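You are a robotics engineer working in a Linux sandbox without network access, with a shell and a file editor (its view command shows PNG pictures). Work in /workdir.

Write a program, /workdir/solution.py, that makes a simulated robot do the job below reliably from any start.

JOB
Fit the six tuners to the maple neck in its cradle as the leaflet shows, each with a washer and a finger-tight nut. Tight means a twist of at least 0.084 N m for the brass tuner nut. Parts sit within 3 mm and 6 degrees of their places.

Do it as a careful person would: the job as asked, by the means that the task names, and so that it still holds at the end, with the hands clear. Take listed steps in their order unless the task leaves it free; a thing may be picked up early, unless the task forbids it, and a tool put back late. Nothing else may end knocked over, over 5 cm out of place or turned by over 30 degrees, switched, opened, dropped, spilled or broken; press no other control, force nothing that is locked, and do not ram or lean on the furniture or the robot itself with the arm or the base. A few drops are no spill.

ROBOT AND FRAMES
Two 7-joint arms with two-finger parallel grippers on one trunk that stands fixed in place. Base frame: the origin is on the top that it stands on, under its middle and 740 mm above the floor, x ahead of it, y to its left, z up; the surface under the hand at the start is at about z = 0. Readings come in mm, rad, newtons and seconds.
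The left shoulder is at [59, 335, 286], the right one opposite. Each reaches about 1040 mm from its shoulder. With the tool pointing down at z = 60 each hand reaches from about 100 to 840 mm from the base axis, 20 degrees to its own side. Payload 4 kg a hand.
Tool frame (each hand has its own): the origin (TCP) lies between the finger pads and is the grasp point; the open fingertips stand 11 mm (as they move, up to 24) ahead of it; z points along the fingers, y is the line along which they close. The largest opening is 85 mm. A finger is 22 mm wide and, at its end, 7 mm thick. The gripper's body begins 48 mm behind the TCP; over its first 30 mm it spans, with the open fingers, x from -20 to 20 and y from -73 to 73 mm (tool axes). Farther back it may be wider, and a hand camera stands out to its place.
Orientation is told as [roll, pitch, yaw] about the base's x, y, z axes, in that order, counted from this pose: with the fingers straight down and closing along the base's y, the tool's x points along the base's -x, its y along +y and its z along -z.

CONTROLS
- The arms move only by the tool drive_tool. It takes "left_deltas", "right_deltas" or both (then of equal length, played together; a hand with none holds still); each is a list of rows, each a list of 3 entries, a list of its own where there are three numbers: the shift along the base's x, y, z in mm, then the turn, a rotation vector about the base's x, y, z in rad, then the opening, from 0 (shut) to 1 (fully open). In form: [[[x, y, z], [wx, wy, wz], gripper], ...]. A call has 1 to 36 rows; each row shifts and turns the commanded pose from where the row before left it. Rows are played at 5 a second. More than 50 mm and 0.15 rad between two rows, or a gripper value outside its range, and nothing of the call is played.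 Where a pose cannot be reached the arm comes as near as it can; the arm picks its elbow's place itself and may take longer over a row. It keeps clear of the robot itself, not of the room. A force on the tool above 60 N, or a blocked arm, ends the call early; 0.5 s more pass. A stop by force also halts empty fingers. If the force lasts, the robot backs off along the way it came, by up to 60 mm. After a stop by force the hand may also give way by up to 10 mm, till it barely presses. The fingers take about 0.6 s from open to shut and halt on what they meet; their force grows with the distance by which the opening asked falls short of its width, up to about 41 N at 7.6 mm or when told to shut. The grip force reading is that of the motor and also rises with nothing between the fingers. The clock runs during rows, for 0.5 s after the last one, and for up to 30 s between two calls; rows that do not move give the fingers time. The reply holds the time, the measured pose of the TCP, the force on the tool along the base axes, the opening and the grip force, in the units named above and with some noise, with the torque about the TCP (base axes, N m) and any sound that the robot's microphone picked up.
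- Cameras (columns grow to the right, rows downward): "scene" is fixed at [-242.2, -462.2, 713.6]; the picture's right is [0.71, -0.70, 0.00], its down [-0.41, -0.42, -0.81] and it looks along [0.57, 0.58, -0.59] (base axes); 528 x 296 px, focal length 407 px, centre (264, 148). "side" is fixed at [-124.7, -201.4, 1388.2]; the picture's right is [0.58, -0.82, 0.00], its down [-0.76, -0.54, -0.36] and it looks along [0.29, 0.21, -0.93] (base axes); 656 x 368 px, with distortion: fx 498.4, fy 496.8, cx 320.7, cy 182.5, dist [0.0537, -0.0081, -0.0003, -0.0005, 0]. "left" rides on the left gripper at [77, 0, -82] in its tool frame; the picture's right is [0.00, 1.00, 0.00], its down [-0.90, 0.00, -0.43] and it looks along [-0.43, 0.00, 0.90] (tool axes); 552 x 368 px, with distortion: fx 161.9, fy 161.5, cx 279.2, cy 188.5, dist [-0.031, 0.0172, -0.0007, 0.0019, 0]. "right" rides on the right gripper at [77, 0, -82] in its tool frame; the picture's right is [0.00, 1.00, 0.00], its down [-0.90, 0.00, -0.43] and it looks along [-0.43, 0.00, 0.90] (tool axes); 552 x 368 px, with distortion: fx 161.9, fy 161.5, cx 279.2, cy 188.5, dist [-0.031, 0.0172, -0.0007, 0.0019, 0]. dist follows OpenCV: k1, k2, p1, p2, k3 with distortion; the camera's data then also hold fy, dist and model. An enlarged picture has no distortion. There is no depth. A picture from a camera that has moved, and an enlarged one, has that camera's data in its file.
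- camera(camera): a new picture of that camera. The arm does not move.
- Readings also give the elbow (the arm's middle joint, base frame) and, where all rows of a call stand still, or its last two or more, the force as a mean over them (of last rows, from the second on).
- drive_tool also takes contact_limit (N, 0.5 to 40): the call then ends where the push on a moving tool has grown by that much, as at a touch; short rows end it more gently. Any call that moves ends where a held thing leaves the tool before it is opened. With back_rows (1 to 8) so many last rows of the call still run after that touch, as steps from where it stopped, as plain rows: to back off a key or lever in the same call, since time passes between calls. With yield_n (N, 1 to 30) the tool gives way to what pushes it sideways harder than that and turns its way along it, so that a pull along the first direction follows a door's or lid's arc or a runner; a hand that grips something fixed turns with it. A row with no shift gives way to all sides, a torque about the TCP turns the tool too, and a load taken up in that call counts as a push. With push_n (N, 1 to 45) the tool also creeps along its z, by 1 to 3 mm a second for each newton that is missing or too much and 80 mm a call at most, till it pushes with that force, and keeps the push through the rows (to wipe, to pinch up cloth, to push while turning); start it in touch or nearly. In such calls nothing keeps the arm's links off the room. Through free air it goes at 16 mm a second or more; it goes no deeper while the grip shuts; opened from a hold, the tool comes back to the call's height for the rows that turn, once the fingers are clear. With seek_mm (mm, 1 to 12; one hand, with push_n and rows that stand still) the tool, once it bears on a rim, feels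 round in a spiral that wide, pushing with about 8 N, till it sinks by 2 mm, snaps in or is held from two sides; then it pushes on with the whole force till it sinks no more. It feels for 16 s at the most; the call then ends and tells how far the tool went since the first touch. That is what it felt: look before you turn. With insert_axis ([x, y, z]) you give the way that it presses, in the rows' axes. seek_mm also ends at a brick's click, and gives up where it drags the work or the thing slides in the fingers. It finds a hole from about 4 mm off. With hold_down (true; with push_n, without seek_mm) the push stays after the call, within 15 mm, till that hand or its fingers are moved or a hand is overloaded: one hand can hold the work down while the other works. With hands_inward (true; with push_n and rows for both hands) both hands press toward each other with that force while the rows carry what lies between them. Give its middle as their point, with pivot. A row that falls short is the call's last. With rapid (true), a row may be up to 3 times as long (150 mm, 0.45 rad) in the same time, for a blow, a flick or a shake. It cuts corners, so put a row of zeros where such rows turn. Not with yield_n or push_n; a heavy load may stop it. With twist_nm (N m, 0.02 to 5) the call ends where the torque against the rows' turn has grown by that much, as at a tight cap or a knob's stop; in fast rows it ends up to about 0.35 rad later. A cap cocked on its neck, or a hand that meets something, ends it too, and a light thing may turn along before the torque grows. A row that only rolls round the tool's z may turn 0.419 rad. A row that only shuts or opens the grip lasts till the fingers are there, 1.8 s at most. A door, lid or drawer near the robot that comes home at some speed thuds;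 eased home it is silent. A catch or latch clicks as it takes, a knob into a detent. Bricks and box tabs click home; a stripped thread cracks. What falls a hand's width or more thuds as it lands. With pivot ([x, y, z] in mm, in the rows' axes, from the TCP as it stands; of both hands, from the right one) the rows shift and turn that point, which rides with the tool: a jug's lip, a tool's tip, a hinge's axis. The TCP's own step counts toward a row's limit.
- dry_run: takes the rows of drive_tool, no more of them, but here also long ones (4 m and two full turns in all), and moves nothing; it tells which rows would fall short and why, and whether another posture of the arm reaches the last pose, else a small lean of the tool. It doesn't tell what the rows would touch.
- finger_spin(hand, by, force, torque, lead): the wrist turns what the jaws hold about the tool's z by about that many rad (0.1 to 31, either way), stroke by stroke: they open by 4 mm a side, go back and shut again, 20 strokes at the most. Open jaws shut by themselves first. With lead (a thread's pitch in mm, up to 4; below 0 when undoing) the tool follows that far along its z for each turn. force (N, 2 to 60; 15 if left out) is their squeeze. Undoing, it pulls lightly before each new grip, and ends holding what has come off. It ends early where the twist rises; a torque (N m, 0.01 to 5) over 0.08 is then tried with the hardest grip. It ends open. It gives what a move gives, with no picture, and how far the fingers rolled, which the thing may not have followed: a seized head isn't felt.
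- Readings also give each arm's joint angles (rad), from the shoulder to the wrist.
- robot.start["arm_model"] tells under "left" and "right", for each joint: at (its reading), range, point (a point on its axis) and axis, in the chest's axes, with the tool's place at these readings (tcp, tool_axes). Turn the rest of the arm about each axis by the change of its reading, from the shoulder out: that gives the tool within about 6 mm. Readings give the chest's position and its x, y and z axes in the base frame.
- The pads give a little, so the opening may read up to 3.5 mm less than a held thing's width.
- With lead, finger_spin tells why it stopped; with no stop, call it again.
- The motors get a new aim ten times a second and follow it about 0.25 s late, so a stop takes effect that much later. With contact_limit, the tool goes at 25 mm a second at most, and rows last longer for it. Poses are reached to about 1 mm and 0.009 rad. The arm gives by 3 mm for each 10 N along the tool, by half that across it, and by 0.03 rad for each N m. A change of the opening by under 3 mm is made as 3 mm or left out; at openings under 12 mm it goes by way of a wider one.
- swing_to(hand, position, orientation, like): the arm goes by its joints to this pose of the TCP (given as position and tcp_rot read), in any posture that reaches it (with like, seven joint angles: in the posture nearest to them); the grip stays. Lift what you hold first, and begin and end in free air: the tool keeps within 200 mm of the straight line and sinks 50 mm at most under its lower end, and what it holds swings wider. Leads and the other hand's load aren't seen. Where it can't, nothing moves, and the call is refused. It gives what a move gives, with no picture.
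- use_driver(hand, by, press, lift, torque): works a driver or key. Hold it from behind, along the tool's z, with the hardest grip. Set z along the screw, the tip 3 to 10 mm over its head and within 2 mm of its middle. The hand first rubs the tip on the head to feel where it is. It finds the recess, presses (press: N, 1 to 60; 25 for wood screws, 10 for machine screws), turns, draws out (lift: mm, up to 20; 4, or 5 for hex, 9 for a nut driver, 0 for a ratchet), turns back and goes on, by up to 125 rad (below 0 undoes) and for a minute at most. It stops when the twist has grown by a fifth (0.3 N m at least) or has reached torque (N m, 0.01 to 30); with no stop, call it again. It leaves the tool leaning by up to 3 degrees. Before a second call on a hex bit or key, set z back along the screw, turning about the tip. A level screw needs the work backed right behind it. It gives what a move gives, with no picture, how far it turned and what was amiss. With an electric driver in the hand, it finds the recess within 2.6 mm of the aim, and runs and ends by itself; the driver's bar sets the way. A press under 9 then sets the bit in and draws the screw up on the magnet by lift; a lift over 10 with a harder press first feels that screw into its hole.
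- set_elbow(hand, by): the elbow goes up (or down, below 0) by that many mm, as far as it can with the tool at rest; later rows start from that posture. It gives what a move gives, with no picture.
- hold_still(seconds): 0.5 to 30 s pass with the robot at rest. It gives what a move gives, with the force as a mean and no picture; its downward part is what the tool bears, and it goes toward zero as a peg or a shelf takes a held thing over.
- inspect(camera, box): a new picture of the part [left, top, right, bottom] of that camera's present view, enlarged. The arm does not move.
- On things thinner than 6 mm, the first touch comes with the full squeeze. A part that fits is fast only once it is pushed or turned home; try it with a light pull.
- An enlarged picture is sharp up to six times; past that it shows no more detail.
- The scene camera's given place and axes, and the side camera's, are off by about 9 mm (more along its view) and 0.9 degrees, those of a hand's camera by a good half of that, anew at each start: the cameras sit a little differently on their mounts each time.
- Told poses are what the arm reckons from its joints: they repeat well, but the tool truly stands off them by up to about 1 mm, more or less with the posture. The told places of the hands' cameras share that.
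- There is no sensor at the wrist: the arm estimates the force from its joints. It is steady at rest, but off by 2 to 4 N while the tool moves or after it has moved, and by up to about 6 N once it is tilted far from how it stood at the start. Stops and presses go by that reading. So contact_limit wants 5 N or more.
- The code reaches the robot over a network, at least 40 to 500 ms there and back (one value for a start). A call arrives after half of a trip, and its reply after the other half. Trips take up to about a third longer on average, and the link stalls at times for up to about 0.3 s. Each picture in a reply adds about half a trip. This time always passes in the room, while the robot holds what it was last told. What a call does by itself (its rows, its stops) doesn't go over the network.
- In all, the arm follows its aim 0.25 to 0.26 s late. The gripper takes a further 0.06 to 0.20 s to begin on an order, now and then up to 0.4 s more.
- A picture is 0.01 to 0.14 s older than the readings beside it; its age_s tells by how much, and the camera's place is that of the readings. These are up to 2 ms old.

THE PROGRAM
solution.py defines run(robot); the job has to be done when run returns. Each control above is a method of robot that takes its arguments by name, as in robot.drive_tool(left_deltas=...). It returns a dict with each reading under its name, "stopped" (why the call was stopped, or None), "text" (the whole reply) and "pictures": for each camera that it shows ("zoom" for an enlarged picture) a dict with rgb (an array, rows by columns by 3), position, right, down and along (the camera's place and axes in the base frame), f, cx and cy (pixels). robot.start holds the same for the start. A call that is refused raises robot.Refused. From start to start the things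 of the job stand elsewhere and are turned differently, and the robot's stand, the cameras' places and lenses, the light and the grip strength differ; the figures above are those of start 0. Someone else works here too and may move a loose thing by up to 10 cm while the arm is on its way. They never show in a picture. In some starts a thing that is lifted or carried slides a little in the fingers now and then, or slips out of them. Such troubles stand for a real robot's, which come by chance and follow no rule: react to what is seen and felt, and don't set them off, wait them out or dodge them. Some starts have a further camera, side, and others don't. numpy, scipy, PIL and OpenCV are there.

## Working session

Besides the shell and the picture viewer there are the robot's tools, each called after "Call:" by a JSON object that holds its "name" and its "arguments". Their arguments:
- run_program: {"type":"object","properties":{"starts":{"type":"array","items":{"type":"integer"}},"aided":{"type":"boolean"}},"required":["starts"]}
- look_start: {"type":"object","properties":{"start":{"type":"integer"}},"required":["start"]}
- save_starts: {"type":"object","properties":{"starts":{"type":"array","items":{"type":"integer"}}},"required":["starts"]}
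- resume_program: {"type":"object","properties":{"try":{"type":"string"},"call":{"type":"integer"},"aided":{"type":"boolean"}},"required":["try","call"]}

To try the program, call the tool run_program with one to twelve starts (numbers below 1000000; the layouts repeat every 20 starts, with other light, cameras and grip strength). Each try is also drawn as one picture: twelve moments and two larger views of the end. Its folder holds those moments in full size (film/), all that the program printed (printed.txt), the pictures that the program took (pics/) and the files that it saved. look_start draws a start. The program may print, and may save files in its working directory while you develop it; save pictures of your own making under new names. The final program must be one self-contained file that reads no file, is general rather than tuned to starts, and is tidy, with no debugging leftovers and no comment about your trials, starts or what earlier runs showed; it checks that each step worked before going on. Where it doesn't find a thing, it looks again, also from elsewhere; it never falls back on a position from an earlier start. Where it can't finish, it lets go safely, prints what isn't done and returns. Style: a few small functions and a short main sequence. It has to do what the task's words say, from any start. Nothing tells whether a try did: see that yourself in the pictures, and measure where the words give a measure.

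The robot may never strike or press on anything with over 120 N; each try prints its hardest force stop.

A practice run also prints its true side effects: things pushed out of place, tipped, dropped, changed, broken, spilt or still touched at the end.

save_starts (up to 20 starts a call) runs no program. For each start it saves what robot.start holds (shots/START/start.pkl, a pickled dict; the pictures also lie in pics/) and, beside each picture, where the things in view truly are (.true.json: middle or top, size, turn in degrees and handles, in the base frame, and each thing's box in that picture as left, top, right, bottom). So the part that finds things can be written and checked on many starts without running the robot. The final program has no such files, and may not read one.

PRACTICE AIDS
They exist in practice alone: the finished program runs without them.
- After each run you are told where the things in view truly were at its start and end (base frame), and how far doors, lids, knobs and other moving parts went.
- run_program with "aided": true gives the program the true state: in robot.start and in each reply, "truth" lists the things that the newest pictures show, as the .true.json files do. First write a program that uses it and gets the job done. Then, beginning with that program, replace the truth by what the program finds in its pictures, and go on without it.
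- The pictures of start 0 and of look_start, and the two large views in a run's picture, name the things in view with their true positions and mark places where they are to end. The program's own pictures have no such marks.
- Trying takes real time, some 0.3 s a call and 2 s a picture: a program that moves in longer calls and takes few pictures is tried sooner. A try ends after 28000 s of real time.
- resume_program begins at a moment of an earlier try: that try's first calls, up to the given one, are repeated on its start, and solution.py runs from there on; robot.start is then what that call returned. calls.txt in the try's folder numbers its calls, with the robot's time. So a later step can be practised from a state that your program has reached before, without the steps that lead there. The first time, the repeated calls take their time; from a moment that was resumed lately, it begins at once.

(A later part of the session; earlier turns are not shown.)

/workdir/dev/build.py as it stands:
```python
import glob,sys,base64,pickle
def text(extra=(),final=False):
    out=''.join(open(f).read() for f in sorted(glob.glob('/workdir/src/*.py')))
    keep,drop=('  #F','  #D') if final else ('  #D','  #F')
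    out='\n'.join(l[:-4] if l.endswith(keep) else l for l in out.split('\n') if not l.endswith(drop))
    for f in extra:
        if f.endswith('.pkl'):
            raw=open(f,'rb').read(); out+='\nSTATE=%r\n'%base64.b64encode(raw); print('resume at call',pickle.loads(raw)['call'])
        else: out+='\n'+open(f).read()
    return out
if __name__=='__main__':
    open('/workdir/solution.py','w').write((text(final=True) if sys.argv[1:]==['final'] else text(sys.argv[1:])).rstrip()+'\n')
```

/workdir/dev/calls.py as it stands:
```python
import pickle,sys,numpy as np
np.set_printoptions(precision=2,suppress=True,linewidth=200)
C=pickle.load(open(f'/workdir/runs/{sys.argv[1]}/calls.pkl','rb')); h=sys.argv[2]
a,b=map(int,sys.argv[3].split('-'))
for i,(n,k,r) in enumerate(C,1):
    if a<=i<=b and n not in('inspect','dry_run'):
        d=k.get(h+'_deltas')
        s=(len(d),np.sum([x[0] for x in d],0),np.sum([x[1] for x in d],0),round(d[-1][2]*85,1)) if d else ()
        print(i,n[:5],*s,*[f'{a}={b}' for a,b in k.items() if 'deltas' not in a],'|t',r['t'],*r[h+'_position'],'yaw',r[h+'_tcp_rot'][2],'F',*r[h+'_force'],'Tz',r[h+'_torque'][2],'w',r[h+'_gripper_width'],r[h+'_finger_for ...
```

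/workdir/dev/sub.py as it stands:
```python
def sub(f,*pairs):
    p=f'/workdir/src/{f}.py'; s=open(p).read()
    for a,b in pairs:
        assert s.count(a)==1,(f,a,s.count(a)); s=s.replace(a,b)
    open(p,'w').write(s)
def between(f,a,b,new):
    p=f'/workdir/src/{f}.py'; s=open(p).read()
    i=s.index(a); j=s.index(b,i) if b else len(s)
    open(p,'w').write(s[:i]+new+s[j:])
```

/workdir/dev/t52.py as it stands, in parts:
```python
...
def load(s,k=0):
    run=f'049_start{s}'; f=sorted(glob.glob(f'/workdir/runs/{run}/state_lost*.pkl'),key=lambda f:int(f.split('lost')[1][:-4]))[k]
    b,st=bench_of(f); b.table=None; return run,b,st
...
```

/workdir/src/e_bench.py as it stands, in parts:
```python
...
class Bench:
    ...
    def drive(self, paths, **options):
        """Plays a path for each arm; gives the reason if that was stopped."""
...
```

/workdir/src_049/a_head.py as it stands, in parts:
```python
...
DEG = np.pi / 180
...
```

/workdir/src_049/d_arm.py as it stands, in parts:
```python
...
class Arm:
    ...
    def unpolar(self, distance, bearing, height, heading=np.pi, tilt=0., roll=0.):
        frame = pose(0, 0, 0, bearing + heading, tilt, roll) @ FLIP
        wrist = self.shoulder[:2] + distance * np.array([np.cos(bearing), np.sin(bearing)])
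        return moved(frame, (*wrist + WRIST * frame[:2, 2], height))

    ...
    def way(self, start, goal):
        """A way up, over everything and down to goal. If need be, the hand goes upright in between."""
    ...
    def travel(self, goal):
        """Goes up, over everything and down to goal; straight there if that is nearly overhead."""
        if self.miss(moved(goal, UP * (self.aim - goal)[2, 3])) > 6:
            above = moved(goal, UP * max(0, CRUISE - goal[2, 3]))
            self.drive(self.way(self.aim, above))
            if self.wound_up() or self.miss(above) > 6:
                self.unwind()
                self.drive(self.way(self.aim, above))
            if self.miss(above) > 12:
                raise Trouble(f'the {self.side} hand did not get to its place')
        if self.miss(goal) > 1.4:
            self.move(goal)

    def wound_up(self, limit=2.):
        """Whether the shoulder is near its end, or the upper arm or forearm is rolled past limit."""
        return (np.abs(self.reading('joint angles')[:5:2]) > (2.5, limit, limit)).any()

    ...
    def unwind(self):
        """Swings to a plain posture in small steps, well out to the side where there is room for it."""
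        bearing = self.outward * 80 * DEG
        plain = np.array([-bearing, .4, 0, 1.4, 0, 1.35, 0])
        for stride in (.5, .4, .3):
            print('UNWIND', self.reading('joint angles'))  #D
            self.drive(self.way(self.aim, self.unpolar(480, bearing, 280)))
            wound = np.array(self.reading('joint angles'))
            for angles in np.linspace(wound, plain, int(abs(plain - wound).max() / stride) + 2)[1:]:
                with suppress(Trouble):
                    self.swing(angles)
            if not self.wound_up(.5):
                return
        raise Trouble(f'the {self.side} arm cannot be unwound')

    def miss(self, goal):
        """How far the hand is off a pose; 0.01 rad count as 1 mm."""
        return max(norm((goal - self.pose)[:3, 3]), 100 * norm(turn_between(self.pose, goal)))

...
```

```bash
cd /workdir; awk '/tighten/{on=1} on' runs/050_start29/log.txt | grep -v "stroke\|^    \[\|   neck" | cut -c1-130 | head -70; cd dev; python3 calls.py 050_start29 left 428-452 | cut -c1-170; python3 calls.py 050_start29 right 436-452 | cut -c1-170
```

```text
  tighten right [-75.  -0.] 180
UNWIND [1.244, 0.274, 0.279, 2.208, -0.131, 0.672, 0.531]
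#450 drive_tool {'right_deltas': 9} t 887.0 ('r', [168.3, 261.4, 179.5], [-0.002, -0.005, -1.469], 'F', [0.2, -0.2, 1.8], 'T', [0.
Setback: the right hand did not get to its place.
# 450 887.0
#454 dry  2: the arm would meet the other arm; short by 35.0 mm and 0
#455 dry  2: the arm would meet the other arm; short by 21.0 mm and 0
#456 dry  3: the arm would meet the other arm; short by 13.0 mm and 0
#457 dry  3: the arm would meet the other arm; short by 22.0 mm and 0
#458 dry  2: the arm would meet the other arm; short by 12.0 mm and 0
#459 dry  3: the arm would meet the other arm; short by 38.0 mm and 0
#460 dry  2: the arm would meet the other arm; short by 35.0 mm and 0
#461 dry  2: the arm would meet the other arm; short by 21.0 mm and 0
#462 dry  2: the arm would meet the other arm; short by 5.0 mm and 0.
#463 dry  3: the arm would meet the other arm; short by 6.0 mm and 0.
#464 dry  3: the arm would meet the other arm; short by 7.0 mm and 0.
#465 dry  3: the arm would meet the other arm; short by 9.0 mm and 0.
#466 dry  3: the arm would meet the other arm; short by 13.0 mm and 0
#467 dry  3: the arm would meet the other arm; short by 22.0 mm and 0
#468 dry  2: the arm would meet the other arm; short by 12.0 mm and 0
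#469 dry  3: the arm would meet the other arm; short by 38.0 mm and 0
#470 dry  2: the arm would meet the other arm; short by 35.0 mm and 0
#471 dry  2: the arm would meet the other arm; short by 21.0 mm and 0
#472 dry  2: the arm would meet the other arm; short by 35.0 mm and 0
#473 dry  2: the arm would meet the other arm; short by 27.0 mm and 0
#474 dry  3: the arm would meet the other arm; short by 16.0 mm and 0
#475 dry  2: the arm would meet the other arm; short by 4.0 mm and 0.
#476 dry  2: the arm would meet the other arm; short by 12.0 mm and 0
#477 dry  3: the arm would meet the other arm; short by 35.0 mm and 0
#478 dry  2: the arm would meet the other arm; short by 35.0 mm and 0
#479 dry  2: the arm would meet the other arm; short by 27.0 mm and 0
#480 dry  2: the arm would meet the other arm; short by 8.0 mm and 0.
#481 dry  3: the arm would meet the other arm; short by 10.0 mm and 0
#482 dry  3: the arm would meet the other arm; short by 10.0 mm and 0
#483 dry  3: the arm would meet the other arm; short by 12.0 mm and 0
#484 dry  3: the arm would meet the other arm; short by 16.0 mm and 0
#485 dry  2: the arm would meet the other arm; short by 4.0 mm and 0.
#486 dry  2: the arm would meet the other arm; short by 12.0 mm and 0
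#487 dry  3: the arm would meet the other arm; short by 35.0 mm and 0
#488 dry  2: the arm would meet the other arm; short by 35.0 mm and 0
#489 dry  2: the arm would meet the other arm; short by 27.0 mm and 0
#490 dry  2: the arm would meet the other arm; short by 35.0 mm and 0
#491 dry  2: the arm would meet the other arm; short by 20.0 mm and 0
#492 dry  3: the arm would meet the other arm; short by 8.0 mm and 0.
#493 dry  3: the arm would meet the other arm; short by 20.0 mm and 0
#494 dry  2: the arm would meet the other arm; short by 10.0 mm and 0
#495 dry  2: the arm would meet the other arm; short by 6.0 mm and 0.
#496 dry  2: the arm would meet the other arm; short by 35.0 mm and 0
#497 dry  2: the arm would meet the other arm; short by 20.0 mm and 0
  tighten right [165.  -4.] 60
   nut on post 0.66 [-0.03  0.2   7.79 59.98] (-22, 42)
   nut on post 0.55 [-0.31 -0.03  0.15 37.03] (-22, 42)
   nut on post 0.53 [-0.1   0.07  0.54 27.17] (-22, 42)
  tighten right [-75.  -0.] 180
   nut on post 0.74 [ 0.09 -0.61  7.28 -0.08] (-22, 0)
   nut on post 0.53 [ 0.05 -0.36  0.24 36.99] (-22, 0)
   nut on post 0.62 [-0.09 -0.27  0.81 22.91] (-22, 0)
  tighten right [-75.  -0.] 180
   nut on post 0.65 [ 0.33 -0.01  7.92 57.79] (-22, -42)
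   nut on post 0.55 [ 0.13  0.35  1.08 37.57] (-22, -42)
   nut on post 0.65 [ 0.41  0.34  1.22 23.93] (-22, -42)
  tighten right [-15.   0.] 240
   nut on post 0.65 [ 0.46 -0.09  7.04 -0.16] (22, 42)
   nut on post 0.56 [-0.04  0.04 -0.11 36.84] (22, 42)
   nut on post 0.57 [-0.16 -0.18 -0.   23.1 ] (22, 42)
  tighten right [ 0. -0.] 240
   nut on post 0.64 [ 0.07  0.29  8.18 14.99] (22, 0)
   nut on post 0.58 [-0.09  0.16 -0.08 -7.12] (22, 0)
   nut on post 0.57 [-0.25  0.1  -0.   38.13] (22, 0)
  tighten right [ 0. -0.] 240
428 drive 18 [-119.12  150.86   68.03] [-0.  -0.   2.1] 0.0 |t 816.9 231.3 251.2 113.6 yaw -1.054 F 0.9 -2.5 -0.4 Tz 0.0 w 12.8 30.6 
429 drive 1 [  0.     0.   -13.37] [ 0. -0.  0.] 0.0 |t 817.8 231.4 252.1 99.5 yaw -1.052 F -0.8 -1.4 1.0 Tz -0.02 w 12.8 30.7 
431 drive 1 [  0.32   0.03 -10.66] [-0.   -0.    0.01] 0.0 |t 819.1 231.0 252.2 88.7 yaw -1.044 F 0.7 -1.6 1.4 Tz 0.06 w 12.8 31.6 
432 drive 12 [  0.    0.  -15.5] [ 0. -0. -0.] 0.0 contact_limit=7 |t 822.3 231.5 251.2 73.0 yaw -1.044 F -0.5 -2.7 -1.4 Tz -0.1 w 12.8 30.6 
433 drive 1 [0. 0. 0.] [0. 0. 0.] 21.0 |t 823.6 231.5 251.2 73.0 yaw -1.044 F -0.1 -2.3 0.5 Tz -0.1 w 21.2 0.1 
434 drive 1 [ 0.  0. 25.] [0. 0. 0.] 21.0 |t 824.5 231.5 251.6 99.0 yaw -1.044 F 0.2 -1.2 0.1 Tz -0.16 w 21.2 0.0 
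435 drive 1 [-0.01  0.2  -1.53] [0.   0.01 0.  ] 21.0 |t 825.4 231.3 251.7 97.4 yaw -1.046 F 0.3 -1.5 1.3 Tz -0.14 w 21.2 0.0 
437 hold_ seconds=0.5 |t 827.1 231.4 251.6 97.4 yaw -1.046 F 0.3 -1.4 1.1 Tz -0.14 w 21.2 0.0 
438 drive 20 [-32.13 377.38 132.53] [-0.2  -0.   -0.96] 21.0 |t 832.0 199.7 629.6 229.9 yaw -2.007 F 1.3 -2.5 -0.2 Tz 0.05 w 21.2 0.0 
440 drive |t 841.3 199.9 629.2 230.0 yaw -2.006 F 1.3 -2.5 -0.3 Tz 0.05 w 21.2 0.0 
441 drive |t 849.3 199.9 629.2 230.0 yaw -2.007 F 1.4 -2.4 -0.4 Tz 0.06 w 21.2 0.0 
442 drive |t 857.2 199.9 629.2 230.0 yaw -2.007 F 1.4 -2.5 -0.3 Tz 0.06 w 21.2 0.0 
443 drive |t 865.4 199.9 629.1 230.0 yaw -2.007 F 1.3 -2.6 -0.4 Tz 0.06 w 21.2 0.0 
444 drive |t 873.4 199.9 629.1 230.0 yaw -2.007 F 1.6 -2.5 -0.3 Tz 0.04 w 21.2 0.0 
445 swing hand=right position=[np.float64(372.2745542600941), np.float64(-682.731047437051), np.float64(267.2474119356389)] like=[np.float64(-0.3263473196809073), np.floa
446 swing hand=right position=[np.float64(505.40567367847467), np.float64(-463.0865306380372), np.float64(261.80665310556316)] like=[np.float64(0.10430536063818541), np.f
447 swing hand=right position=[np.float64(505.50048797386444), np.float64(-206.85063153791486), np.float64(264.5528154968159)] like=[np.float64(0.5349580409572782), np.fl
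448 swing hand=right position=[np.float64(371.5297225915516), np.float64(12.649129705242956), np.float64(274.91535667215925)] like=[np.float64(0.9656107212763708), np.flo
449 swing hand=right position=[np.float64(139.8243261373203), np.float64(130.1373499943985), np.float64(292.4793338231985)] like=[np.float64(1.3962634015954636), np.float
450 drive |t 887.0 199.9 629.2 230.0 yaw -2.007 F 1.5 -2.4 -0.5 Tz 0.04 w 21.2 0.0 
451 drive 1 [0. 0. 0.] [0. 0. 0.] 33.2 |t 888.2 199.9 629.2 229.9 yaw -2.007 F 1.4 -2.3 -0.5 Tz 0.03 w 33.2 0.0 
452 drive 1 [0. 0. 0.] [0. 0. 0.] 33.2 |t 889.1 199.9 629.2 229.9 yaw -2.007 F 1.5 -2.5 -0.5 Tz 0.03 w 33.2 0.1 
437 hold_ seconds=0.5 |t 827.1 199.6 -628.8 231.1 yaw 2.009 F 1.4 1.3 2.0 Tz 0.08 w 21.2 0.1 
438 drive |t 832.0 199.5 -628.7 230.9 yaw 2.009 F 1.4 1.5 1.9 Tz 0.09 w 21.2 0.0 
440 drive 36 [ 97.   190.99 -33.04] [0.   0.   0.83] 21.0 |t 841.3 296.6 -437.2 199.0 yaw 2.841 F 0.1 2.1 0.6 Tz 0.19 w 21.2 0.0 
441 drive 36 [ 12.14 184.21 -33.98] [ 0.   -0.    0.85] 21.0 |t 849.3 308.3 -253.6 167.2 yaw -2.592 F 2.6 0.1 1.5 Tz 0.14 w 21.2 0.0 
442 drive 36 [-87.63 187.74 -33.98] [ 0.   -0.    0.85] 21.0 |t 857.2 219.7 -65.7 134.4 yaw -1.737 F 0.4 -0.3 0.8 Tz 0.17 w 21.2 0.0 
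443 drive 36 [  96.25 -311.96   72.8 ] [-0.  -0.  -1.4] 21.0 |t 865.4 316.0 -377.8 208.1 yaw -3.133 F 2.0 1.2 2.5 Tz 0.18 w 21.2 0.0 
444 drive 36 [-172.69 -424.94   72.8 ] [-0.   0.  -1.4] 21.0 |t 873.4 143.7 -803.2 281.3 yaw 1.752 F 0.9 0.7 1.3 Tz 0.19 w 21.2 0.1 
445 swing hand=right position=[np.float64(372.2745542600941), np.float64(-682.731047437051), np.float64(267.2474119356389)] like=[np.float64(-0.3263473196809073), np.floa
446 swing hand=right position=[np.float64(505.40567367847467), np.float64(-463.0865306380372), np.float64(261.80665310556316)] like=[np.float64(0.10430536063818541), np.f
447 swing hand=right position=[np.float64(505.50048797386444), np.float64(-206.85063153791486), np.float64(264.5528154968159)] like=[np.float64(0.5349580409572782), np.fl
448 swing hand=right position=[np.float64(371.5297225915516), np.float64(12.649129705242956), np.float64(274.91535667215925)] like=[np.float64(0.9656107212763708), np.flo
449 swing hand=right position=[np.float64(139.8243261373203), np.float64(130.1373499943985), np.float64(292.4793338231985)] like=[np.float64(1.3962634015954636), np.float
450 drive 9 [  45.55  210.49 -180.6 ] [0.01 0.   0.44] 21.0 |t 887.0 168.3 261.4 179.5 yaw -1.469 F 0.2 -0.2 1.8 Tz 0.15 w 21.2 0.1 
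451 drive 1 [0. 0. 0.] [0. 0. 0.] 33.2 |t 888.2 168.5 261.8 179.5 yaw -1.469 F 0.6 0.1 1.8 Tz 0.16 w 33.2 0.0 
452 drive |t 889.1 168.5 261.7 179.4 yaw -1.469 F 0.7 0.1 1.9 Tz 0.16 w 33.2 0.1 
```

```bash
cd /workdir; python3 - <<'EOF' | cut -c1-260
import pickle
for s,a in ((29,439),(20,477)):
  C=pickle.load(open(f'runs/050_start{s}/calls.pkl','rb'))
  for i in range(a-1,a+4):
    n,k,r=C[i]
    print(i+1,n,[l for l in r['text'].split('\n') if not l.startswith(('left_','right_','chest','t:'))],r.get('right_joint angles'),r.get('right_position'),r.get('right_tcp_rot'))
EOF
cd dev; python3 calls.py 050_start29 right 498-512 | cut -c1-150
```

```text
439 dry_run ['every row is in reach'] None None None
440 drive_tool ["right joints allow a turn about the tool's z of: [4.887, -2.793]"] [0.548, 0.023, 1.019, 2.239, -0.028, 0.89, 0.188] [296.6, -437.2, 199.0] [-0.002, 0.0, 2.841]
441 drive_tool ["right joints allow a turn about the tool's z of: [5.061, -2.618]"] [0.857, 0.105, 0.621, 2.293, -0.093, 0.766, 0.379] [308.3, -253.6, 167.2] [-0.003, 0.0, -2.592]
442 drive_tool ["right joints allow a turn about the tool's z of: [4.363, -4.189]"] [1.244, 0.274, 0.279, 2.208, -0.131, 0.672, 0.531] [219.7, -65.7, 134.4] [-0.005, 0.004, -1.737]
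443 drive_tool ["right joints allow a turn about the tool's z of: [3.142, -2.793]"] [0.602, -0.002, 0.803, 2.217, 0.003, 0.922, 0.206] [316.0, -377.8, 208.1] [0.002, 0.003, -3.133]
477 drive_tool ["right joints allow a turn about the tool's z of: [4.363, -4.189]"] [0.229, 0.501, -1.063, 2.171, 0.609, 0.813, -0.284] [219.7, -65.9, 134.4] [-0.005, -0.003, -1.742]
478 drive_tool ["right joints allow a turn about the tool's z of: [3.142, -4.538]"] [-1.152, 0.077, -1.014, 2.175, 0.08, 0.927, 0.113] [315.7, -373.4, 208.3] [-0.002, 0.002, -3.117]
479 drive_tool ["right joints allow a turn about the tool's z of: [3.142, -3.84]"] [-1.66, 0.468, -0.417, 1.37, 0.183, 1.344, -0.154] [143.7, -802.8, 282.9] [-0.003, -0.003, 1.747]
480 drive_tool ["right joints allow a turn about the tool's z of: [3.142, -3.84]"] [-1.66, 0.464, -0.417, 1.377, 0.185, 1.339, -0.154] [143.6, -802.5, 283.0] [-0.002, 0.002, 1.747]
481 swing_to [] [-1.192, 0.45, -0.305, 1.381, 0.138, 1.339, -0.112] [319.3, -730.4, 282.4] [0.004, -0.007, 2.148]
499 drive 16 [ 18.47  78.06 -67.5 ] [-0.04  0.04 -1.93] 21.0 |t 905.1 187.0 339.3 112.2 yaw 2.876 F 0.7 0.7 -0.3 Tz 0.21 w 21.2 0.0 
500 drive 1 [  0.     0.   -20.03] [0. 0. 0.] 21.0 |t 906.1 186.4 339.3 92.7 yaw 2.878 F 0.9 0.7 1.5 Tz 0.06 w 21.2 0.0 
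502 drive 7 [-0.92 -1.32 -7.  ] [ 0.   -0.   -0.79] 21.0 |t 908.9 186.1 338.6 86.2 yaw 2.087 F 1.2 2.6 2.3 Tz 0.17 w 21.2 0.0 
503 drive 13 [  0.   0. -18.] [-0.  0.  0.] 21.0 contact_limit=7 |t 912.2 186.5 337.8 67.2 yaw 2.089 F 0.7 1.4 1.9 Tz 0.27 w 21.2 0.2 
504 drive 2 [-0.4  -0.17 -0.34] [-0.   -0.   -0.26] 10.0 rapid=True twist_nm=0.9 |t 913.5 185.7 337.2 67.2 yaw 1.827 F 0.2 1.5 1.0 Tz 0.27 w 12.8 16.0
505 drive 4 [1.18 1.18 0.34] [-0.   -0.    1.05] 21.0 rapid=True |t 915.5 187.1 338.7 66.9 yaw 2.88 F -1.0 -0.3 -0.6 Tz 0.16 w 21.2 0.2 
506 drive 4 [-1.18 -1.18 -0.47] [ 0.    0.   -1.05] 10.0 rapid=True twist_nm=0.9 |t 917.6 185.3 337.4 66.7 yaw 1.826 F 0.6 0.3 1.8 Tz 0.14 w 12.8 16.5
507 drive 4 [1.18 1.18 0.47] [-0.   -0.    1.05] 21.0 rapid=True |t 919.5 187.3 338.7 66.5 yaw 2.882 F 0.8 -0.7 -0.1 Tz 0.1 w 21.2 0.0 
508 drive 4 [-1.18 -1.18 -0.47] [ 0.    0.   -1.05] 10.0 rapid=True twist_nm=0.9 |t 921.6 185.7 337.3 67.2 yaw 1.825 F -0.4 -1.5 3.1 Tz 0.23 w 12.8 16
509 drive 4 [1.18 1.18 0.47] [-0.   -0.    1.05] 21.0 rapid=True |t 923.5 186.7 338.8 67.1 yaw 2.88 F 0.7 0.5 1.2 Tz 0.09 w 21.2 0.0 
510 drive 4 [-1.18 -1.18 -0.47] [ 0.    0.   -1.05] 10.0 rapid=True twist_nm=0.9 |t 925.6 185.4 337.5 67.1 yaw 1.827 F -0.9 -0.4 2.1 Tz 0.1 w 12.8 16.
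511 drive 4 [1.18 1.18 0.47] [-0.   -0.    1.05] 21.0 rapid=True |t 927.6 187.2 338.8 67.0 yaw 2.88 F 1.2 1.1 1.0 Tz 0.18 w 21.2 0.0 
512 drive 4 [-1.18 -1.18 -0.47] [ 0.    0.   -1.05] 10.0 rapid=True twist_nm=0.9 |t 929.9 185.3 337.2 66.9 yaw 1.824 F -0.6 -2.0 1.1 Tz 0.08 w 12.8 17
```

```bash
cd /workdir/dev; cat > p65.py <<'EOF'
from sub import *
sub('d_arm',("""            self.drive(self.way(self.aim, above))
            if self.wound_up() or self.miss(above) > 6:
""","""            self.drive(self.way(self.aim, above))
            if self.miss(above) > 6:
                self.drive(self.way(self.aim, above))
            if self.wound_up() or self.miss(above) > 6:
"""),("""        bearing = self.outward * 80 * DEG
        plain = np.array([-bearing, .4, 0, 1.4, 0, 1.35, 0])
""","""        plain = np.array([-1.4, .4, 0, 1.4, 0, 1.35, 0])
"""),("self.unpolar(480, bearing, 280)","self.unpolar(480, self.outward * 1.4, 280)"))
EOF
python3 p65.py; cd ..; python3 dev/build.py dev/hooks.py; cp -r src src_051
```

```text
(no output)
```

Call:
{"name": "run_program", "arguments": {"starts": [23,26,36,38,48,49,40,44,54,45], "aided": true}}

```text
start 23: the program ran to its end; ended at 1961 s after 832 calls; force stops 0; side effects: none; picture: runs/052_start23/film.png
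truly, at the start (base frame, mm): fretted maple neck middle [467.0, 45.0, 15.0], turned -88.0 degrees; bass side tuner middle [156.0, 302.0, 22.0], turned -153.0 degrees; tuner washer middle [346.0, 80.0, 21.0], turned -90.0 degrees; bass side tuner middle [260.0, 443.0, 22.0], turned 57.0 degrees; tuner washer middle [346.0, 40.0, 21.0], turned -90.0 degrees; bass side tuner middle [148.0, 583.0, 22.0], turned 91.0 degrees; tuner washer middle [346.0, 0.0, 21.0], turned -90.0 degrees; treble side tuner middle [374.0, 438.0, 22.0], turned -14.0 degrees; tuner washer middle [346.0, -40.0, 21.0], turned -90.0 degrees; treble side tuner middle [358.0, 190.0, 22.0], turned -47.0 degrees; tuner washer middle [346.0, -80.0, 21.0], turned -90.0 degrees; treble side tuner middle [300.0, 546.0, 22.0], turned 172.0 degrees; tuner washer middle [346.0, -120.0, 21.0], turned -90.0 degrees; brass tuner nut middle [388.0, 80.0, 23.0], turned -90.0 degrees; brass tuner nut middle [388.0, 40.0, 23.0], turned -90.0 degrees; brass tuner nut middle [388.0, 0.0, 23.0], turned -90.0 degrees
truly, at the end (base frame, mm): fretted maple neck middle [258.0, 18.0, 40.0], turned -90.0 degrees; bass side tuner middle [297.0, 202.0, 36.0], turned -90.0 degrees; tuner washer middle [279.0, 205.0, 40.0], turned -91.0 degrees; bass side tuner middle [296.0, 244.0, 36.0], turned -90.0 degrees; tuner washer middle [280.0, 248.0, 40.0], turned -104.0 degrees; bass side tuner middle [296.0, 285.0, 36.0], turned -92.0 degrees; tuner washer middle [279.0, 289.0, 40.0], turned 42.0 degrees; treble side tuner middle [217.0, 244.0, 36.0], turned -92.0 degrees; tuner washer middle [235.0, 205.0, 40.0], turned 76.0 degrees; treble side tuner middle [217.0, 202.0, 36.0], turned -92.0 degrees; tuner washer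 middle [235.0, 247.0, 40.0], turned 40.0 degrees; treble side tuner middle [217.0, 286.0, 36.0], turned -91.0 degrees; tuner washer middle [235.0, 290.0, 40.0], turned 46.0 degrees; brass tuner nut middle [279.0, 206.0, 44.0], turned -122.0 degrees; brass tuner nut middle [279.0, 248.0, 44.0], turned -122.0 degrees; brass tuner nut middle [279.0, 289.0, 44.0], turned -17.0 degrees
Setback: a tuner does not stand in its pocket.
Setback: the left hand did not get to its place.
All six tuners are fitted.
real 1795 calls 832 MB 221

start 26: the program ran to its end; ended at 2001 s after 872 calls; force stops 0; side effects: none; picture: runs/052_start26/film.png
truly, at the start (base frame, mm): fretted maple neck middle [465.0, 113.0, 15.0], turned -89.0 degrees; bass side tuner middle [368.0, 307.0, 22.0], turned 76.0 degrees; tuner washer middle [336.0, 174.0, 21.0], turned -88.0 degrees; bass side tuner middle [460.0, 502.0, 22.0], turned -123.0 degrees; tuner washer middle [338.0, 134.0, 21.0], turned -88.0 degrees; bass side tuner middle [555.0, 465.0, 22.0], turned -18.0 degrees; tuner washer middle [339.0, 94.0, 21.0], turned -88.0 degrees; treble side tuner middle [30.0, 481.0, 22.0], turned -47.0 degrees; tuner washer middle [341.0, 54.0, 21.0], turned -88.0 degrees; treble side tuner middle [304.0, 502.0, 22.0], turned 91.0 degrees; tuner washer middle [342.0, 14.0, 21.0], turned -88.0 degrees; treble side tuner middle [122.0, 437.0, 22.0], turned -33.0 degrees; tuner washer middle [344.0, -26.0, 21.0], turned -88.0 degrees; brass tuner nut middle [378.0, 176.0, 23.0], turned -88.0 degrees; brass tuner nut middle [380.0, 136.0, 23.0], turned -88.0 degrees; brass tuner nut middle [381.0, 96.0, 23.0], turned -88.0 degrees
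truly, at the end (base frame, mm): fretted maple neck middle [257.0, 118.0, 40.0], turned -90.0 degrees; bass side tuner middle [296.0, 302.0, 36.0], turned -90.0 degrees; tuner washer middle [279.0, 305.0, 40.0], turned 49.0 degrees; bass side tuner middle [296.0, 343.0, 36.0], turned -92.0 degrees; tuner washer middle [279.0, 347.0, 40.0], turned 62.0 degrees; bass side tuner middle [296.0, 385.0, 36.0], turned -92.0 degrees; tuner washer middle [279.0, 389.0, 40.0], turned 48.0 degrees; treble side tuner middle [218.0, 386.0, 36.0], turned -92.0 degrees; tuner washer middle [234.0, 306.0, 40.0], turned 70.0 degrees; treble side tuner middle [217.0, 302.0, 36.0], turned -91.0 degrees; tuner washer middle [235.0, 347.0, 40.0], turned 80.0 degrees; treble side tuner middle [218.0, 344.0, 36.0], turned -91.0 degrees; tuner washer middle [235.0, 389.0, 40.0], turned 77.0 degrees; brass tuner nut middle [279.0, 305.0, 44.0], turned -19.0 degrees; brass tuner nut middle [279.0, 347.0, 44.0], turned -6.0 degrees; brass tuner nut middle [279.0, 389.0, 44.0], turned -21.0 degrees
Setback: a tuner is not where it was.
Setback: a part slipped out of the fingers.
All six tuners are fitted.
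real 1913 calls 872 MB 205

start 36: the program ran to its end; ended at 1769 s after 756 calls; force stops 0; side effects: none; picture: runs/052_start36/film.png
truly, at the start (base frame, mm): fretted maple neck middle [369.0, 312.0, 15.0], turned -90.0 degrees; bass side tuner middle [-19.0, 678.0, 22.0], turned 162.0 degrees; tuner washer middle [252.0, 460.0, 21.0], turned -92.0 degrees; bass side tuner middle [8.0, 598.0, 22.0], turned 57.0 degrees; tuner washer middle [250.0, 420.0, 21.0], turned -92.0 degrees; bass side tuner middle [207.0, 819.0, 22.0], turned -26.0 degrees; tuner washer middle [248.0, 380.0, 21.0], turned -92.0 degrees; treble side tuner middle [272.0, 555.0, 22.0], turned -42.0 degrees; tuner washer middle [247.0, 340.0, 21.0], turned -92.0 degrees; treble side tuner middle [131.0, 773.0, 22.0], turned 60.0 degrees; tuner washer middle [245.0, 300.0, 21.0], turned -92.0 degrees; treble side tuner middle [129.0, 917.0, 22.0], turned 148.0 degrees; tuner washer middle [243.0, 260.0, 21.0], turned -92.0 degrees; brass tuner nut middle [294.0, 458.0, 23.0], turned -92.0 degrees; brass tuner nut middle [292.0, 418.0, 23.0], turned -92.0 degrees; brass tuner nut middle [290.0, 378.0, 23.0], turned -92.0 degrees
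truly, at the end (base frame, mm): fretted maple neck middle [157.0, 367.0, 40.0], turned -90.0 degrees; bass side tuner middle [196.0, 593.0, 36.0], turned -91.0 degrees; tuner washer middle [179.0, 555.0, 40.0], turned -90.0 degrees; bass side tuner middle [196.0, 551.0, 36.0], turned -92.0 degrees; tuner washer middle [179.0, 597.0, 40.0], turned -89.0 degrees; bass side tuner middle [196.0, 635.0, 36.0], turned -90.0 degrees; tuner washer middle [179.0, 638.0, 40.0], turned -94.0 degrees; treble side tuner middle [117.0, 593.0, 36.0], turned -91.0 degrees; tuner washer middle [135.0, 554.0, 40.0], turned -97.0 degrees; treble side tuner middle [118.0, 636.0, 36.0], turned -92.0 degrees; tuner washer middle [135.0, 597.0, 40.0], turned -105.0 degrees; treble side tuner middle [117.0, 551.0, 36.0], turned -90.0 degrees; tuner washer middle [135.0, 639.0, 40.0], turned -93.0 degrees; brass tuner nut middle [179.0, 555.0, 44.0], turned -127.0 degrees; brass tuner nut middle [179.0, 597.0, 44.0], turned -127.0 degrees; brass tuner nut middle [179.0, 639.0, 44.0], turned -126.0 degrees
Setback: a tuner is not where it was.
All six tuners are fitted.
real 1617 calls 756 MB 210

start 38: the program ran to its end; ended at 1619 s after 722 calls; force stops 0; side effects: none; picture: runs/052_start38/film.png
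truly, at the start (base frame, mm): fretted maple neck middle [427.0, 382.0, 15.0], turned -89.0 degrees; bass side tuner middle [131.0, 750.0, 22.0], turned 46.0 degrees; tuner washer middle [305.0, 419.0, 21.0], turned -91.0 degrees; bass side tuner middle [48.0, 627.0, 22.0], turned 99.0 degrees; tuner washer middle [304.0, 379.0, 21.0], turned -91.0 degrees; bass side tuner middle [337.0, 662.0, 22.0], turned 140.0 degrees; tuner washer middle [303.0, 339.0, 21.0], turned -91.0 degrees; treble side tuner middle [247.0, 795.0, 22.0], turned -140.0 degrees; tuner washer middle [302.0, 299.0, 21.0], turned -91.0 degrees; treble side tuner middle [340.0, 495.0, 22.0], turned 86.0 degrees; tuner washer middle [301.0, 259.0, 21.0], turned -91.0 degrees; treble side tuner middle [77.0, 870.0, 22.0], turned 53.0 degrees; tuner washer middle [300.0, 219.0, 21.0], turned -91.0 degrees; brass tuner nut middle [347.0, 418.0, 23.0], turned -91.0 degrees; brass tuner nut middle [346.0, 378.0, 23.0], turned -91.0 degrees; brass tuner nut middle [345.0, 338.0, 23.0], turned -91.0 degrees
truly, at the end (base frame, mm): fretted maple neck middle [207.0, 368.0, 40.0], turned -90.0 degrees; bass side tuner middle [246.0, 551.0, 36.0], turned -92.0 degrees; tuner washer middle [229.0, 556.0, 40.0], turned -91.0 degrees; bass side tuner middle [246.0, 635.0, 36.0], turned -92.0 degrees; tuner washer middle [229.0, 598.0, 40.0], turned -111.0 degrees; bass side tuner middle [246.0, 593.0, 36.0], turned -92.0 degrees; tuner washer middle [228.0, 639.0, 40.0], turned -103.0 degrees; treble side tuner middle [167.0, 594.0, 36.0], turned -93.0 degrees; tuner washer middle [185.0, 555.0, 40.0], turned -101.0 degrees; treble side tuner middle [168.0, 552.0, 36.0], turned -90.0 degrees; tuner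 washer middle [185.0, 597.0, 40.0], turned -93.0 degrees; treble side tuner middle [167.0, 636.0, 36.0], turned -93.0 degrees; tuner washer middle [185.0, 639.0, 40.0], turned -92.0 degrees; brass tuner nut middle [229.0, 555.0, 44.0], turned -144.0 degrees; brass tuner nut middle [229.0, 597.0, 44.0], turned -143.0 degrees; brass tuner nut middle [229.0, 639.0, 44.0], turned -143.0 degrees
Setback: a tuner is not where it was.
All six tuners are fitted.
real 1558 calls 722 MB 222

start 48: the program ran to its end; ended at 1707 s after 760 calls; force stops 1, the hardest at 60 N; side effects: bass pickup leaflet tipped; bp coil1 was pushed out of place; bass pickup leaflet was pushed out of place; picture: runs/052_start48/film.png
truly, at the start (base frame, mm): fretted maple neck middle [424.0, 68.0, 15.0], turned -90.0 degrees; bass side tuner middle [460.0, 490.0, 22.0], turned 12.0 degrees; tuner washer middle [305.0, 126.0, 21.0], turned -92.0 degrees; bass side tuner middle [188.0, 550.0, 22.0], turned 75.0 degrees; tuner washer middle [304.0, 86.0, 21.0], turned -92.0 degrees; bass side tuner middle [273.0, 521.0, 22.0], turned 19.0 degrees; tuner washer middle [303.0, 46.0, 21.0], turned -92.0 degrees; treble side tuner middle [326.0, 271.0, 22.0], turned -42.0 degrees; tuner washer middle [301.0, 6.0, 21.0], turned -92.0 degrees; treble side tuner middle [104.0, 197.0, 22.0], turned -146.0 degrees; tuner washer middle [300.0, -34.0, 21.0], turned -92.0 degrees; treble side tuner middle [229.0, 439.0, 22.0], turned -47.0 degrees; tuner washer middle [299.0, -74.0, 21.0], turned -92.0 degrees; brass tuner nut middle [347.0, 125.0, 23.0], turned -92.0 degrees; brass tuner nut middle [346.0, 85.0, 23.0], turned -92.0 degrees; brass tuner nut middle [345.0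, 45.0, 23.0], turned -92.0 degrees
truly, at the end (base frame, mm): fretted maple neck middle [207.0, 68.0, 40.0], turned -90.0 degrees; bass side tuner middle [246.0, 335.0, 36.0], turned -91.0 degrees; tuner washer middle [229.0, 255.0, 40.0], turned 30.0 degrees; bass side tuner middle [246.0, 293.0, 36.0], turned -91.0 degrees; tuner washer middle [229.0, 298.0, 40.0], turned -96.0 degrees; bass side tuner middle [246.0, 251.0, 36.0], turned -91.0 degrees; tuner washer middle [229.0, 339.0, 40.0], turned -91.0 degrees; treble side tuner middle [167.0, 335.0, 36.0], turned -91.0 degrees; tuner washer middle [185.0, 255.0, 40.0], turned -91.0 degrees; treble side tuner middle [168.0, 252.0, 36.0], turned -91.0 degrees; tuner washer middle [185.0, 297.0, 40.0], turned -83.0 degrees; treble side tuner middle [168.0, 294.0, 36.0], turned -92.0 degrees; tuner washer middle [185.0, 339.0, 40.0], turned -86.0 degrees; brass tuner nut middle [229.0, 255.0, 44.0], turned -13.0 degrees; brass tuner nut middle [229.0, 297.0, 44.0], turned 63.0 degrees; brass tuner nut middle [229.0, 339.0, 44.0], turned -133.0 degrees
Setback: a part slipped out of the fingers.
All six tuners are fitted.
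real 1460 calls 760 MB 200

start 49: the program ran to its end; ended at 2212 s after 860 calls; force stops 0; side effects: none; picture: runs/052_start49/film.png
truly, at the start (base frame, mm): fretted maple neck middle [434.0, 30.0, 15.0], turned -90.0 degrees; bass side tuner middle [194.0, 432.0, 22.0], turned 85.0 degrees; tuner washer middle [314.0, 102.0, 21.0], turned -91.0 degrees; bass side tuner middle [301.0, 601.0, 22.0], turned -74.0 degrees; tuner washer middle [313.0, 62.0, 21.0], turned -91.0 degrees; bass side tuner middle [248.0, 503.0, 22.0], turned -125.0 degrees; tuner washer middle [313.0, 22.0, 21.0], turned -91.0 degrees; treble side tuner middle [334.0, 358.0, 22.0], turned -39.0 degrees; tuner washer middle [312.0, -18.0, 21.0], turned -91.0 degrees; treble side tuner middle [129.0, 224.0, 22.0], turned -10.0 degrees; tuner washer middle [312.0, -58.0, 21.0], turned -91.0 degrees; treble side tuner middle [396.0, 448.0, 22.0], turned 117.0 degrees; tuner washer middle [311.0, -98.0, 21.0], turned -91.0 degrees; brass tuner nut middle [356.0, 101.0, 23.0], turned -91.0 degrees; brass tuner nut middle [355.0, 61.0, 23.0], turned -91.0 degrees; brass tuner nut middle [355.0, 21.0, 23.0], turned -91.0 degrees
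truly, at the end (base frame, mm): fretted maple neck middle [207.0, 68.0, 40.0], turned -90.0 degrees; bass side tuner middle [246.0, 251.0, 36.0], turned -91.0 degrees; tuner washer middle [229.0, 255.0, 40.0], turned 29.0 degrees; bass side tuner middle [246.0, 335.0, 36.0], turned -92.0 degrees; tuner washer middle [229.0, 297.0, 40.0], turned -103.0 degrees; bass side tuner middle [246.0, 293.0, 36.0], turned -93.0 degrees; tuner washer middle [229.0, 339.0, 40.0], turned -88.0 degrees; treble side tuner middle [168.0, 294.0, 36.0], turned -92.0 degrees; tuner washer middle [185.0, 256.0, 40.0], turned -98.0 degrees; treble side tuner middle [167.0, 252.0, 36.0], turned -90.0 degrees; tuner washer middle [185.0, 297.0, 40.0], turned -94.0 degrees; treble side tuner middle [168.0, 336.0, 36.0], turned -92.0 degrees; tuner washer middle [185.0, 339.0, 40.0], turned -91.0 degrees; brass tuner nut middle [229.0, 255.0, 44.0], turned 6.0 degrees; brass tuner nut middle [229.0, 297.0, 44.0], turned 76.0 degrees; brass tuner nut middle [229.0, 339.0, 44.0], turned -116.0 degrees
Setback: a part slipped out of the fingers.
Setback: a tuner is not where it was.
All six tuners are fitted.
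real 1987 calls 860 MB 215

start 40: the program ran to its end; ended at 1708 s after 785 calls; force stops 0; side effects: none; picture: runs/052_start40/film.png
truly, at the start (base frame, mm): fretted maple neck middle [415.0, 75.0, 15.0], turned -89.0 degrees; bass side tuner middle [321.0, 302.0, 22.0], turned -135.0 degrees; tuner washer middle [296.0, 123.0, 21.0], turned -93.0 degrees; bass side tuner middle [321.0, 428.0, 22.0], turned -177.0 degrees; tuner washer middle [294.0, 83.0, 21.0], turned -93.0 degrees; bass side tuner middle [175.0, 526.0, 22.0], turned -33.0 degrees; tuner washer middle [292.0, 43.0, 21.0], turned -93.0 degrees; treble side tuner middle [291.0, 615.0, 22.0], turned -121.0 degrees; tuner washer middle [290.0, 3.0, 21.0], turned -93.0 degrees; treble side tuner middle [264.0, 557.0, 22.0], turned -76.0 degrees; tuner washer middle [288.0, -37.0, 21.0], turned -93.0 degrees; treble side tuner middle [129.0, 399.0, 22.0], turned -150.0 degrees; tuner washer middle [286.0, -77.0, 21.0], turned -93.0 degrees; brass tuner nut middle [338.0, 121.0, 23.0], turned -93.0 degrees; brass tuner nut middle [336.0, 81.0, 23.0], turned -93.0 degrees; brass tuner nut middle [334.0, 41.0, 23.0], turned -93.0 degrees
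truly, at the end (base frame, mm): fretted maple neck middle [207.0, 68.0, 40.0], turned -90.0 degrees; bass side tuner middle [246.0, 251.0, 36.0], turned -92.0 degrees; tuner washer middle [229.0, 255.0, 40.0], turned -93.0 degrees; bass side tuner middle [246.0, 293.0, 36.0], turned -91.0 degrees; tuner washer middle [229.0, 297.0, 40.0], turned -84.0 degrees; bass side tuner middle [246.0, 335.0, 36.0], turned -91.0 degrees; tuner washer middle [229.0, 339.0, 40.0], turned -114.0 degrees; treble side tuner middle [168.0, 293.0, 36.0], turned -91.0 degrees; tuner washer middle [185.0, 255.0, 40.0], turned -88.0 degrees; treble side tuner middle [168.0, 335.0, 36.0], turned -91.0 degrees; tuner washer middle [185.0, 297.0, 40.0], turned -84.0 degrees; treble side tuner middle [168.0, 251.0, 36.0], turned -90.0 degrees; tuner washer middle [185.0, 339.0, 40.0], turned -93.0 degrees; brass tuner nut middle [229.0, 255.0, 44.0], turned -14.0 degrees; brass tuner nut middle [229.0, 297.0, 44.0], turned 62.0 degrees; brass tuner nut middle [229.0, 339.0, 44.0], turned -134.0 degrees
Setback: a part slipped out of the fingers.
Setback: a part slipped out of the fingers.
All six tuners are fitted.
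real 1465 calls 785 MB 193

start 44: the program ran to its end; ended at 1230 s after 630 calls; force stops 0; side effects: none; picture: runs/052_start44/film.png
truly, at the start (base frame, mm): fretted maple neck middle [412.0, 358.0, 15.0], turned -90.0 degrees; bass side tuner middle [299.0, 538.0, 22.0], turned 24.0 degrees; tuner washer middle [292.0, 377.0, 21.0], turned -89.0 degrees; bass side tuner middle [362.0, 841.0, 22.0], turned 20.0 degrees; tuner washer middle [292.0, 337.0, 21.0], turned -89.0 degrees; bass side tuner middle [382.0, 762.0, 22.0], turned -104.0 degrees; tuner washer middle [293.0, 297.0, 21.0], turned -89.0 degrees; treble side tuner middle [266.0, 852.0, 22.0], turned -105.0 degrees; tuner washer middle [294.0, 257.0, 21.0], turned -89.0 degrees; treble side tuner middle [22.0, 659.0, 22.0], turned -53.0 degrees; tuner washer middle [294.0, 217.0, 21.0], turned -89.0 degrees; treble side tuner middle [24.0, 750.0, 22.0], turned -20.0 degrees; tuner washer middle [295.0, 177.0, 21.0], turned -89.0 degrees; brass tuner nut middle [334.0, 378.0, 23.0], turned -89.0 degrees; brass tuner nut middle [334.0, 338.0, 23.0], turned -89.0 degrees; brass tuner nut middle [335.0, 298.0, 23.0], turned -89.0 degrees
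truly, at the end (base frame, mm): fretted maple neck middle [207.0, 368.0, 40.0], turned -90.0 degrees; bass side tuner middle [246.0, 551.0, 36.0], turned -93.0 degrees; tuner washer middle [229.0, 555.0, 40.0], turned -84.0 degrees; bass side tuner middle [246.0, 635.0, 36.0], turned -91.0 degrees; tuner washer middle [229.0, 597.0, 40.0], turned -92.0 degrees; bass side tuner middle [246.0, 593.0, 36.0], turned -92.0 degrees; tuner washer middle [229.0, 639.0, 40.0], turned -92.0 degrees; treble side tuner middle [168.0, 636.0, 36.0], turned -92.0 degrees; tuner washer middle [185.0, 555.0, 40.0], turned -94.0 degrees; treble side tuner middle [168.0, 552.0, 36.0], turned -93.0 degrees; tuner washer middle [185.0, 597.0, 40.0], turned -93.0 degrees; treble side tuner middle [168.0, 594.0, 36.0], turned -93.0 degrees; tuner washer middle [185.0, 639.0, 40.0], turned -90.0 degrees; brass tuner nut middle [229.0, 555.0, 44.0], turned -131.0 degrees; brass tuner nut middle [229.0, 597.0, 44.0], turned -129.0 degrees; brass tuner nut middle [229.0, 639.0, 44.0], turned -129.0 degrees
All six tuners are fitted.
real 1071 calls 630 MB 188

start 54: the program ran to its end; ended at 1665 s after 675 calls; force stops 0; side effects: none; picture: runs/052_start54/film.png
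truly, at the start (base frame, mm): fretted maple neck middle [379.0, 406.0, 15.0], turned -91.0 degrees; bass side tuner middle [273.0, 829.0, 22.0], turned 107.0 degrees; tuner washer middle [252.0, 420.0, 21.0], turned -91.0 degrees; bass side tuner middle [108.0, 798.0, 22.0], turned 109.0 degrees; tuner washer middle [251.0, 380.0, 21.0], turned -91.0 degrees; bass side tuner middle [267.0, 547.0, 22.0], turned -160.0 degrees; tuner washer middle [250.0, 340.0, 21.0], turned -91.0 degrees; treble side tuner middle [276.0, 923.0, 22.0], turned 127.0 degrees; tuner washer middle [250.0, 300.0, 21.0], turned -91.0 degrees; treble side tuner middle [-21.0, 531.0, 22.0], turned -114.0 degrees; tuner washer middle [249.0, 260.0, 21.0], turned -91.0 degrees; treble side tuner middle [-44.0, 450.0, 22.0], turned -72.0 degrees; tuner washer middle [248.0, 220.0, 21.0], turned -91.0 degrees; brass tuner nut middle [294.0, 420.0, 23.0], turned -91.0 degrees; brass tuner nut middle [293.0, 380.0, 23.0], turned -91.0 degrees; brass tuner nut middle [292.0, 340.0, 23.0], turned -91.0 degrees
truly, at the end (base frame, mm): fretted maple neck middle [157.0, 368.0, 40.0], turned -90.0 degrees; bass side tuner middle [196.0, 635.0, 36.0], turned -90.0 degrees; tuner washer middle [179.0, 555.0, 40.0], turned -84.0 degrees; bass side tuner middle [196.0, 593.0, 36.0], turned -93.0 degrees; tuner washer middle [179.0, 597.0, 40.0], turned -108.0 degrees; bass side tuner middle [196.0, 551.0, 36.0], turned -93.0 degrees; tuner washer middle [179.0, 639.0, 40.0], turned -97.0 degrees; treble side tuner middle [117.0, 636.0, 36.0], turned -92.0 degrees; tuner washer middle [135.0, 555.0, 40.0], turned -95.0 degrees; treble side tuner middle [117.0, 594.0, 36.0], turned -93.0 degrees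; tuner washer middle [135.0, 597.0, 40.0], turned -99.0 degrees; treble side tuner middle [117.0, 552.0, 36.0], turned -93.0 degrees; tuner washer middle [135.0, 639.0, 40.0], turned -92.0 degrees; brass tuner nut middle [179.0, 555.0, 44.0], turned -135.0 degrees; brass tuner nut middle [179.0, 597.0, 44.0], turned -134.0 degrees; brass tuner nut middle [178.0, 639.0, 44.0], turned -132.0 degrees
All six tuners are fitted.
real 1297 calls 675 MB 203

start 45: the program ran to its end; ended at 1376 s after 638 calls; force stops 0; side effects: none; picture: runs/052_start45/film.png
truly, at the start (base frame, mm): fretted maple neck middle [462.0, -28.0, 15.0], turned -90.0 degrees; bass side tuner middle [153.0, 285.0, 22.0], turned 166.0 degrees; tuner washer middle [336.0, 93.0, 21.0], turned -91.0 degrees; bass side tuner middle [204.0, 554.0, 22.0], turned -8.0 degrees; tuner washer middle [335.0, 53.0, 21.0], turned -91.0 degrees; bass side tuner middle [380.0, 168.0, 22.0], turned -85.0 degrees; tuner washer middle [335.0, 13.0, 21.0], turned -91.0 degrees; treble side tuner middle [264.0, 569.0, 22.0], turned 22.0 degrees; tuner washer middle [334.0, -27.0, 21.0], turned -91.0 degrees; treble side tuner middle [278.0, 414.0, 22.0], turned 7.0 degrees; tuner washer middle [333.0, -67.0, 21.0], turned -91.0 degrees; treble side tuner middle [333.0, 428.0, 22.0], turned 180.0 degrees; tuner washer middle [333.0, -107.0, 21.0], turned -91.0 degrees; brass tuner nut middle [378.0, 92.0, 23.0], turned -91.0 degrees; brass tuner nut middle [377.0, 52.0, 23.0], turned -91.0 degrees; brass tuner nut middle [377.0, 12.0, 23.0], turned -91.0 degrees
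truly, at the end (base frame, mm): fretted maple neck middle [257.0, 18.0, 40.0], turned -90.0 degrees; bass side tuner middle [296.0, 201.0, 36.0], turned -93.0 degrees; tuner washer middle [279.0, 205.0, 40.0], turned -88.0 degrees; bass side tuner middle [296.0, 285.0, 36.0], turned -92.0 degrees; tuner washer middle [278.0, 247.0, 40.0], turned -14.0 degrees; bass side tuner middle [296.0, 243.0, 36.0], turned -92.0 degrees; tuner washer middle [279.0, 289.0, 40.0], turned 12.0 degrees; treble side tuner middle [218.0, 286.0, 36.0], turned -92.0 degrees; tuner washer middle [235.0, 205.0, 40.0], turned 30.0 degrees; treble side tuner middle [218.0, 244.0, 36.0], turned -91.0 degrees; tuner washer middle [236.0, 247.0, 40.0], turned 32.0 degrees; treble side tuner middle [218.0, 202.0, 36.0], turned -92.0 degrees; tuner washer middle [235.0, 289.0, 40.0], turned 39.0 degrees; brass tuner nut middle [279.0, 205.0, 44.0], turned -132.0 degrees; brass tuner nut middle [279.0, 247.0, 44.0], turned -132.0 degrees; brass tuner nut middle [279.0, 289.0, 44.0], turned -26.0 degrees
All six tuners are fitted.
real 1173 calls 638 MB 184
```

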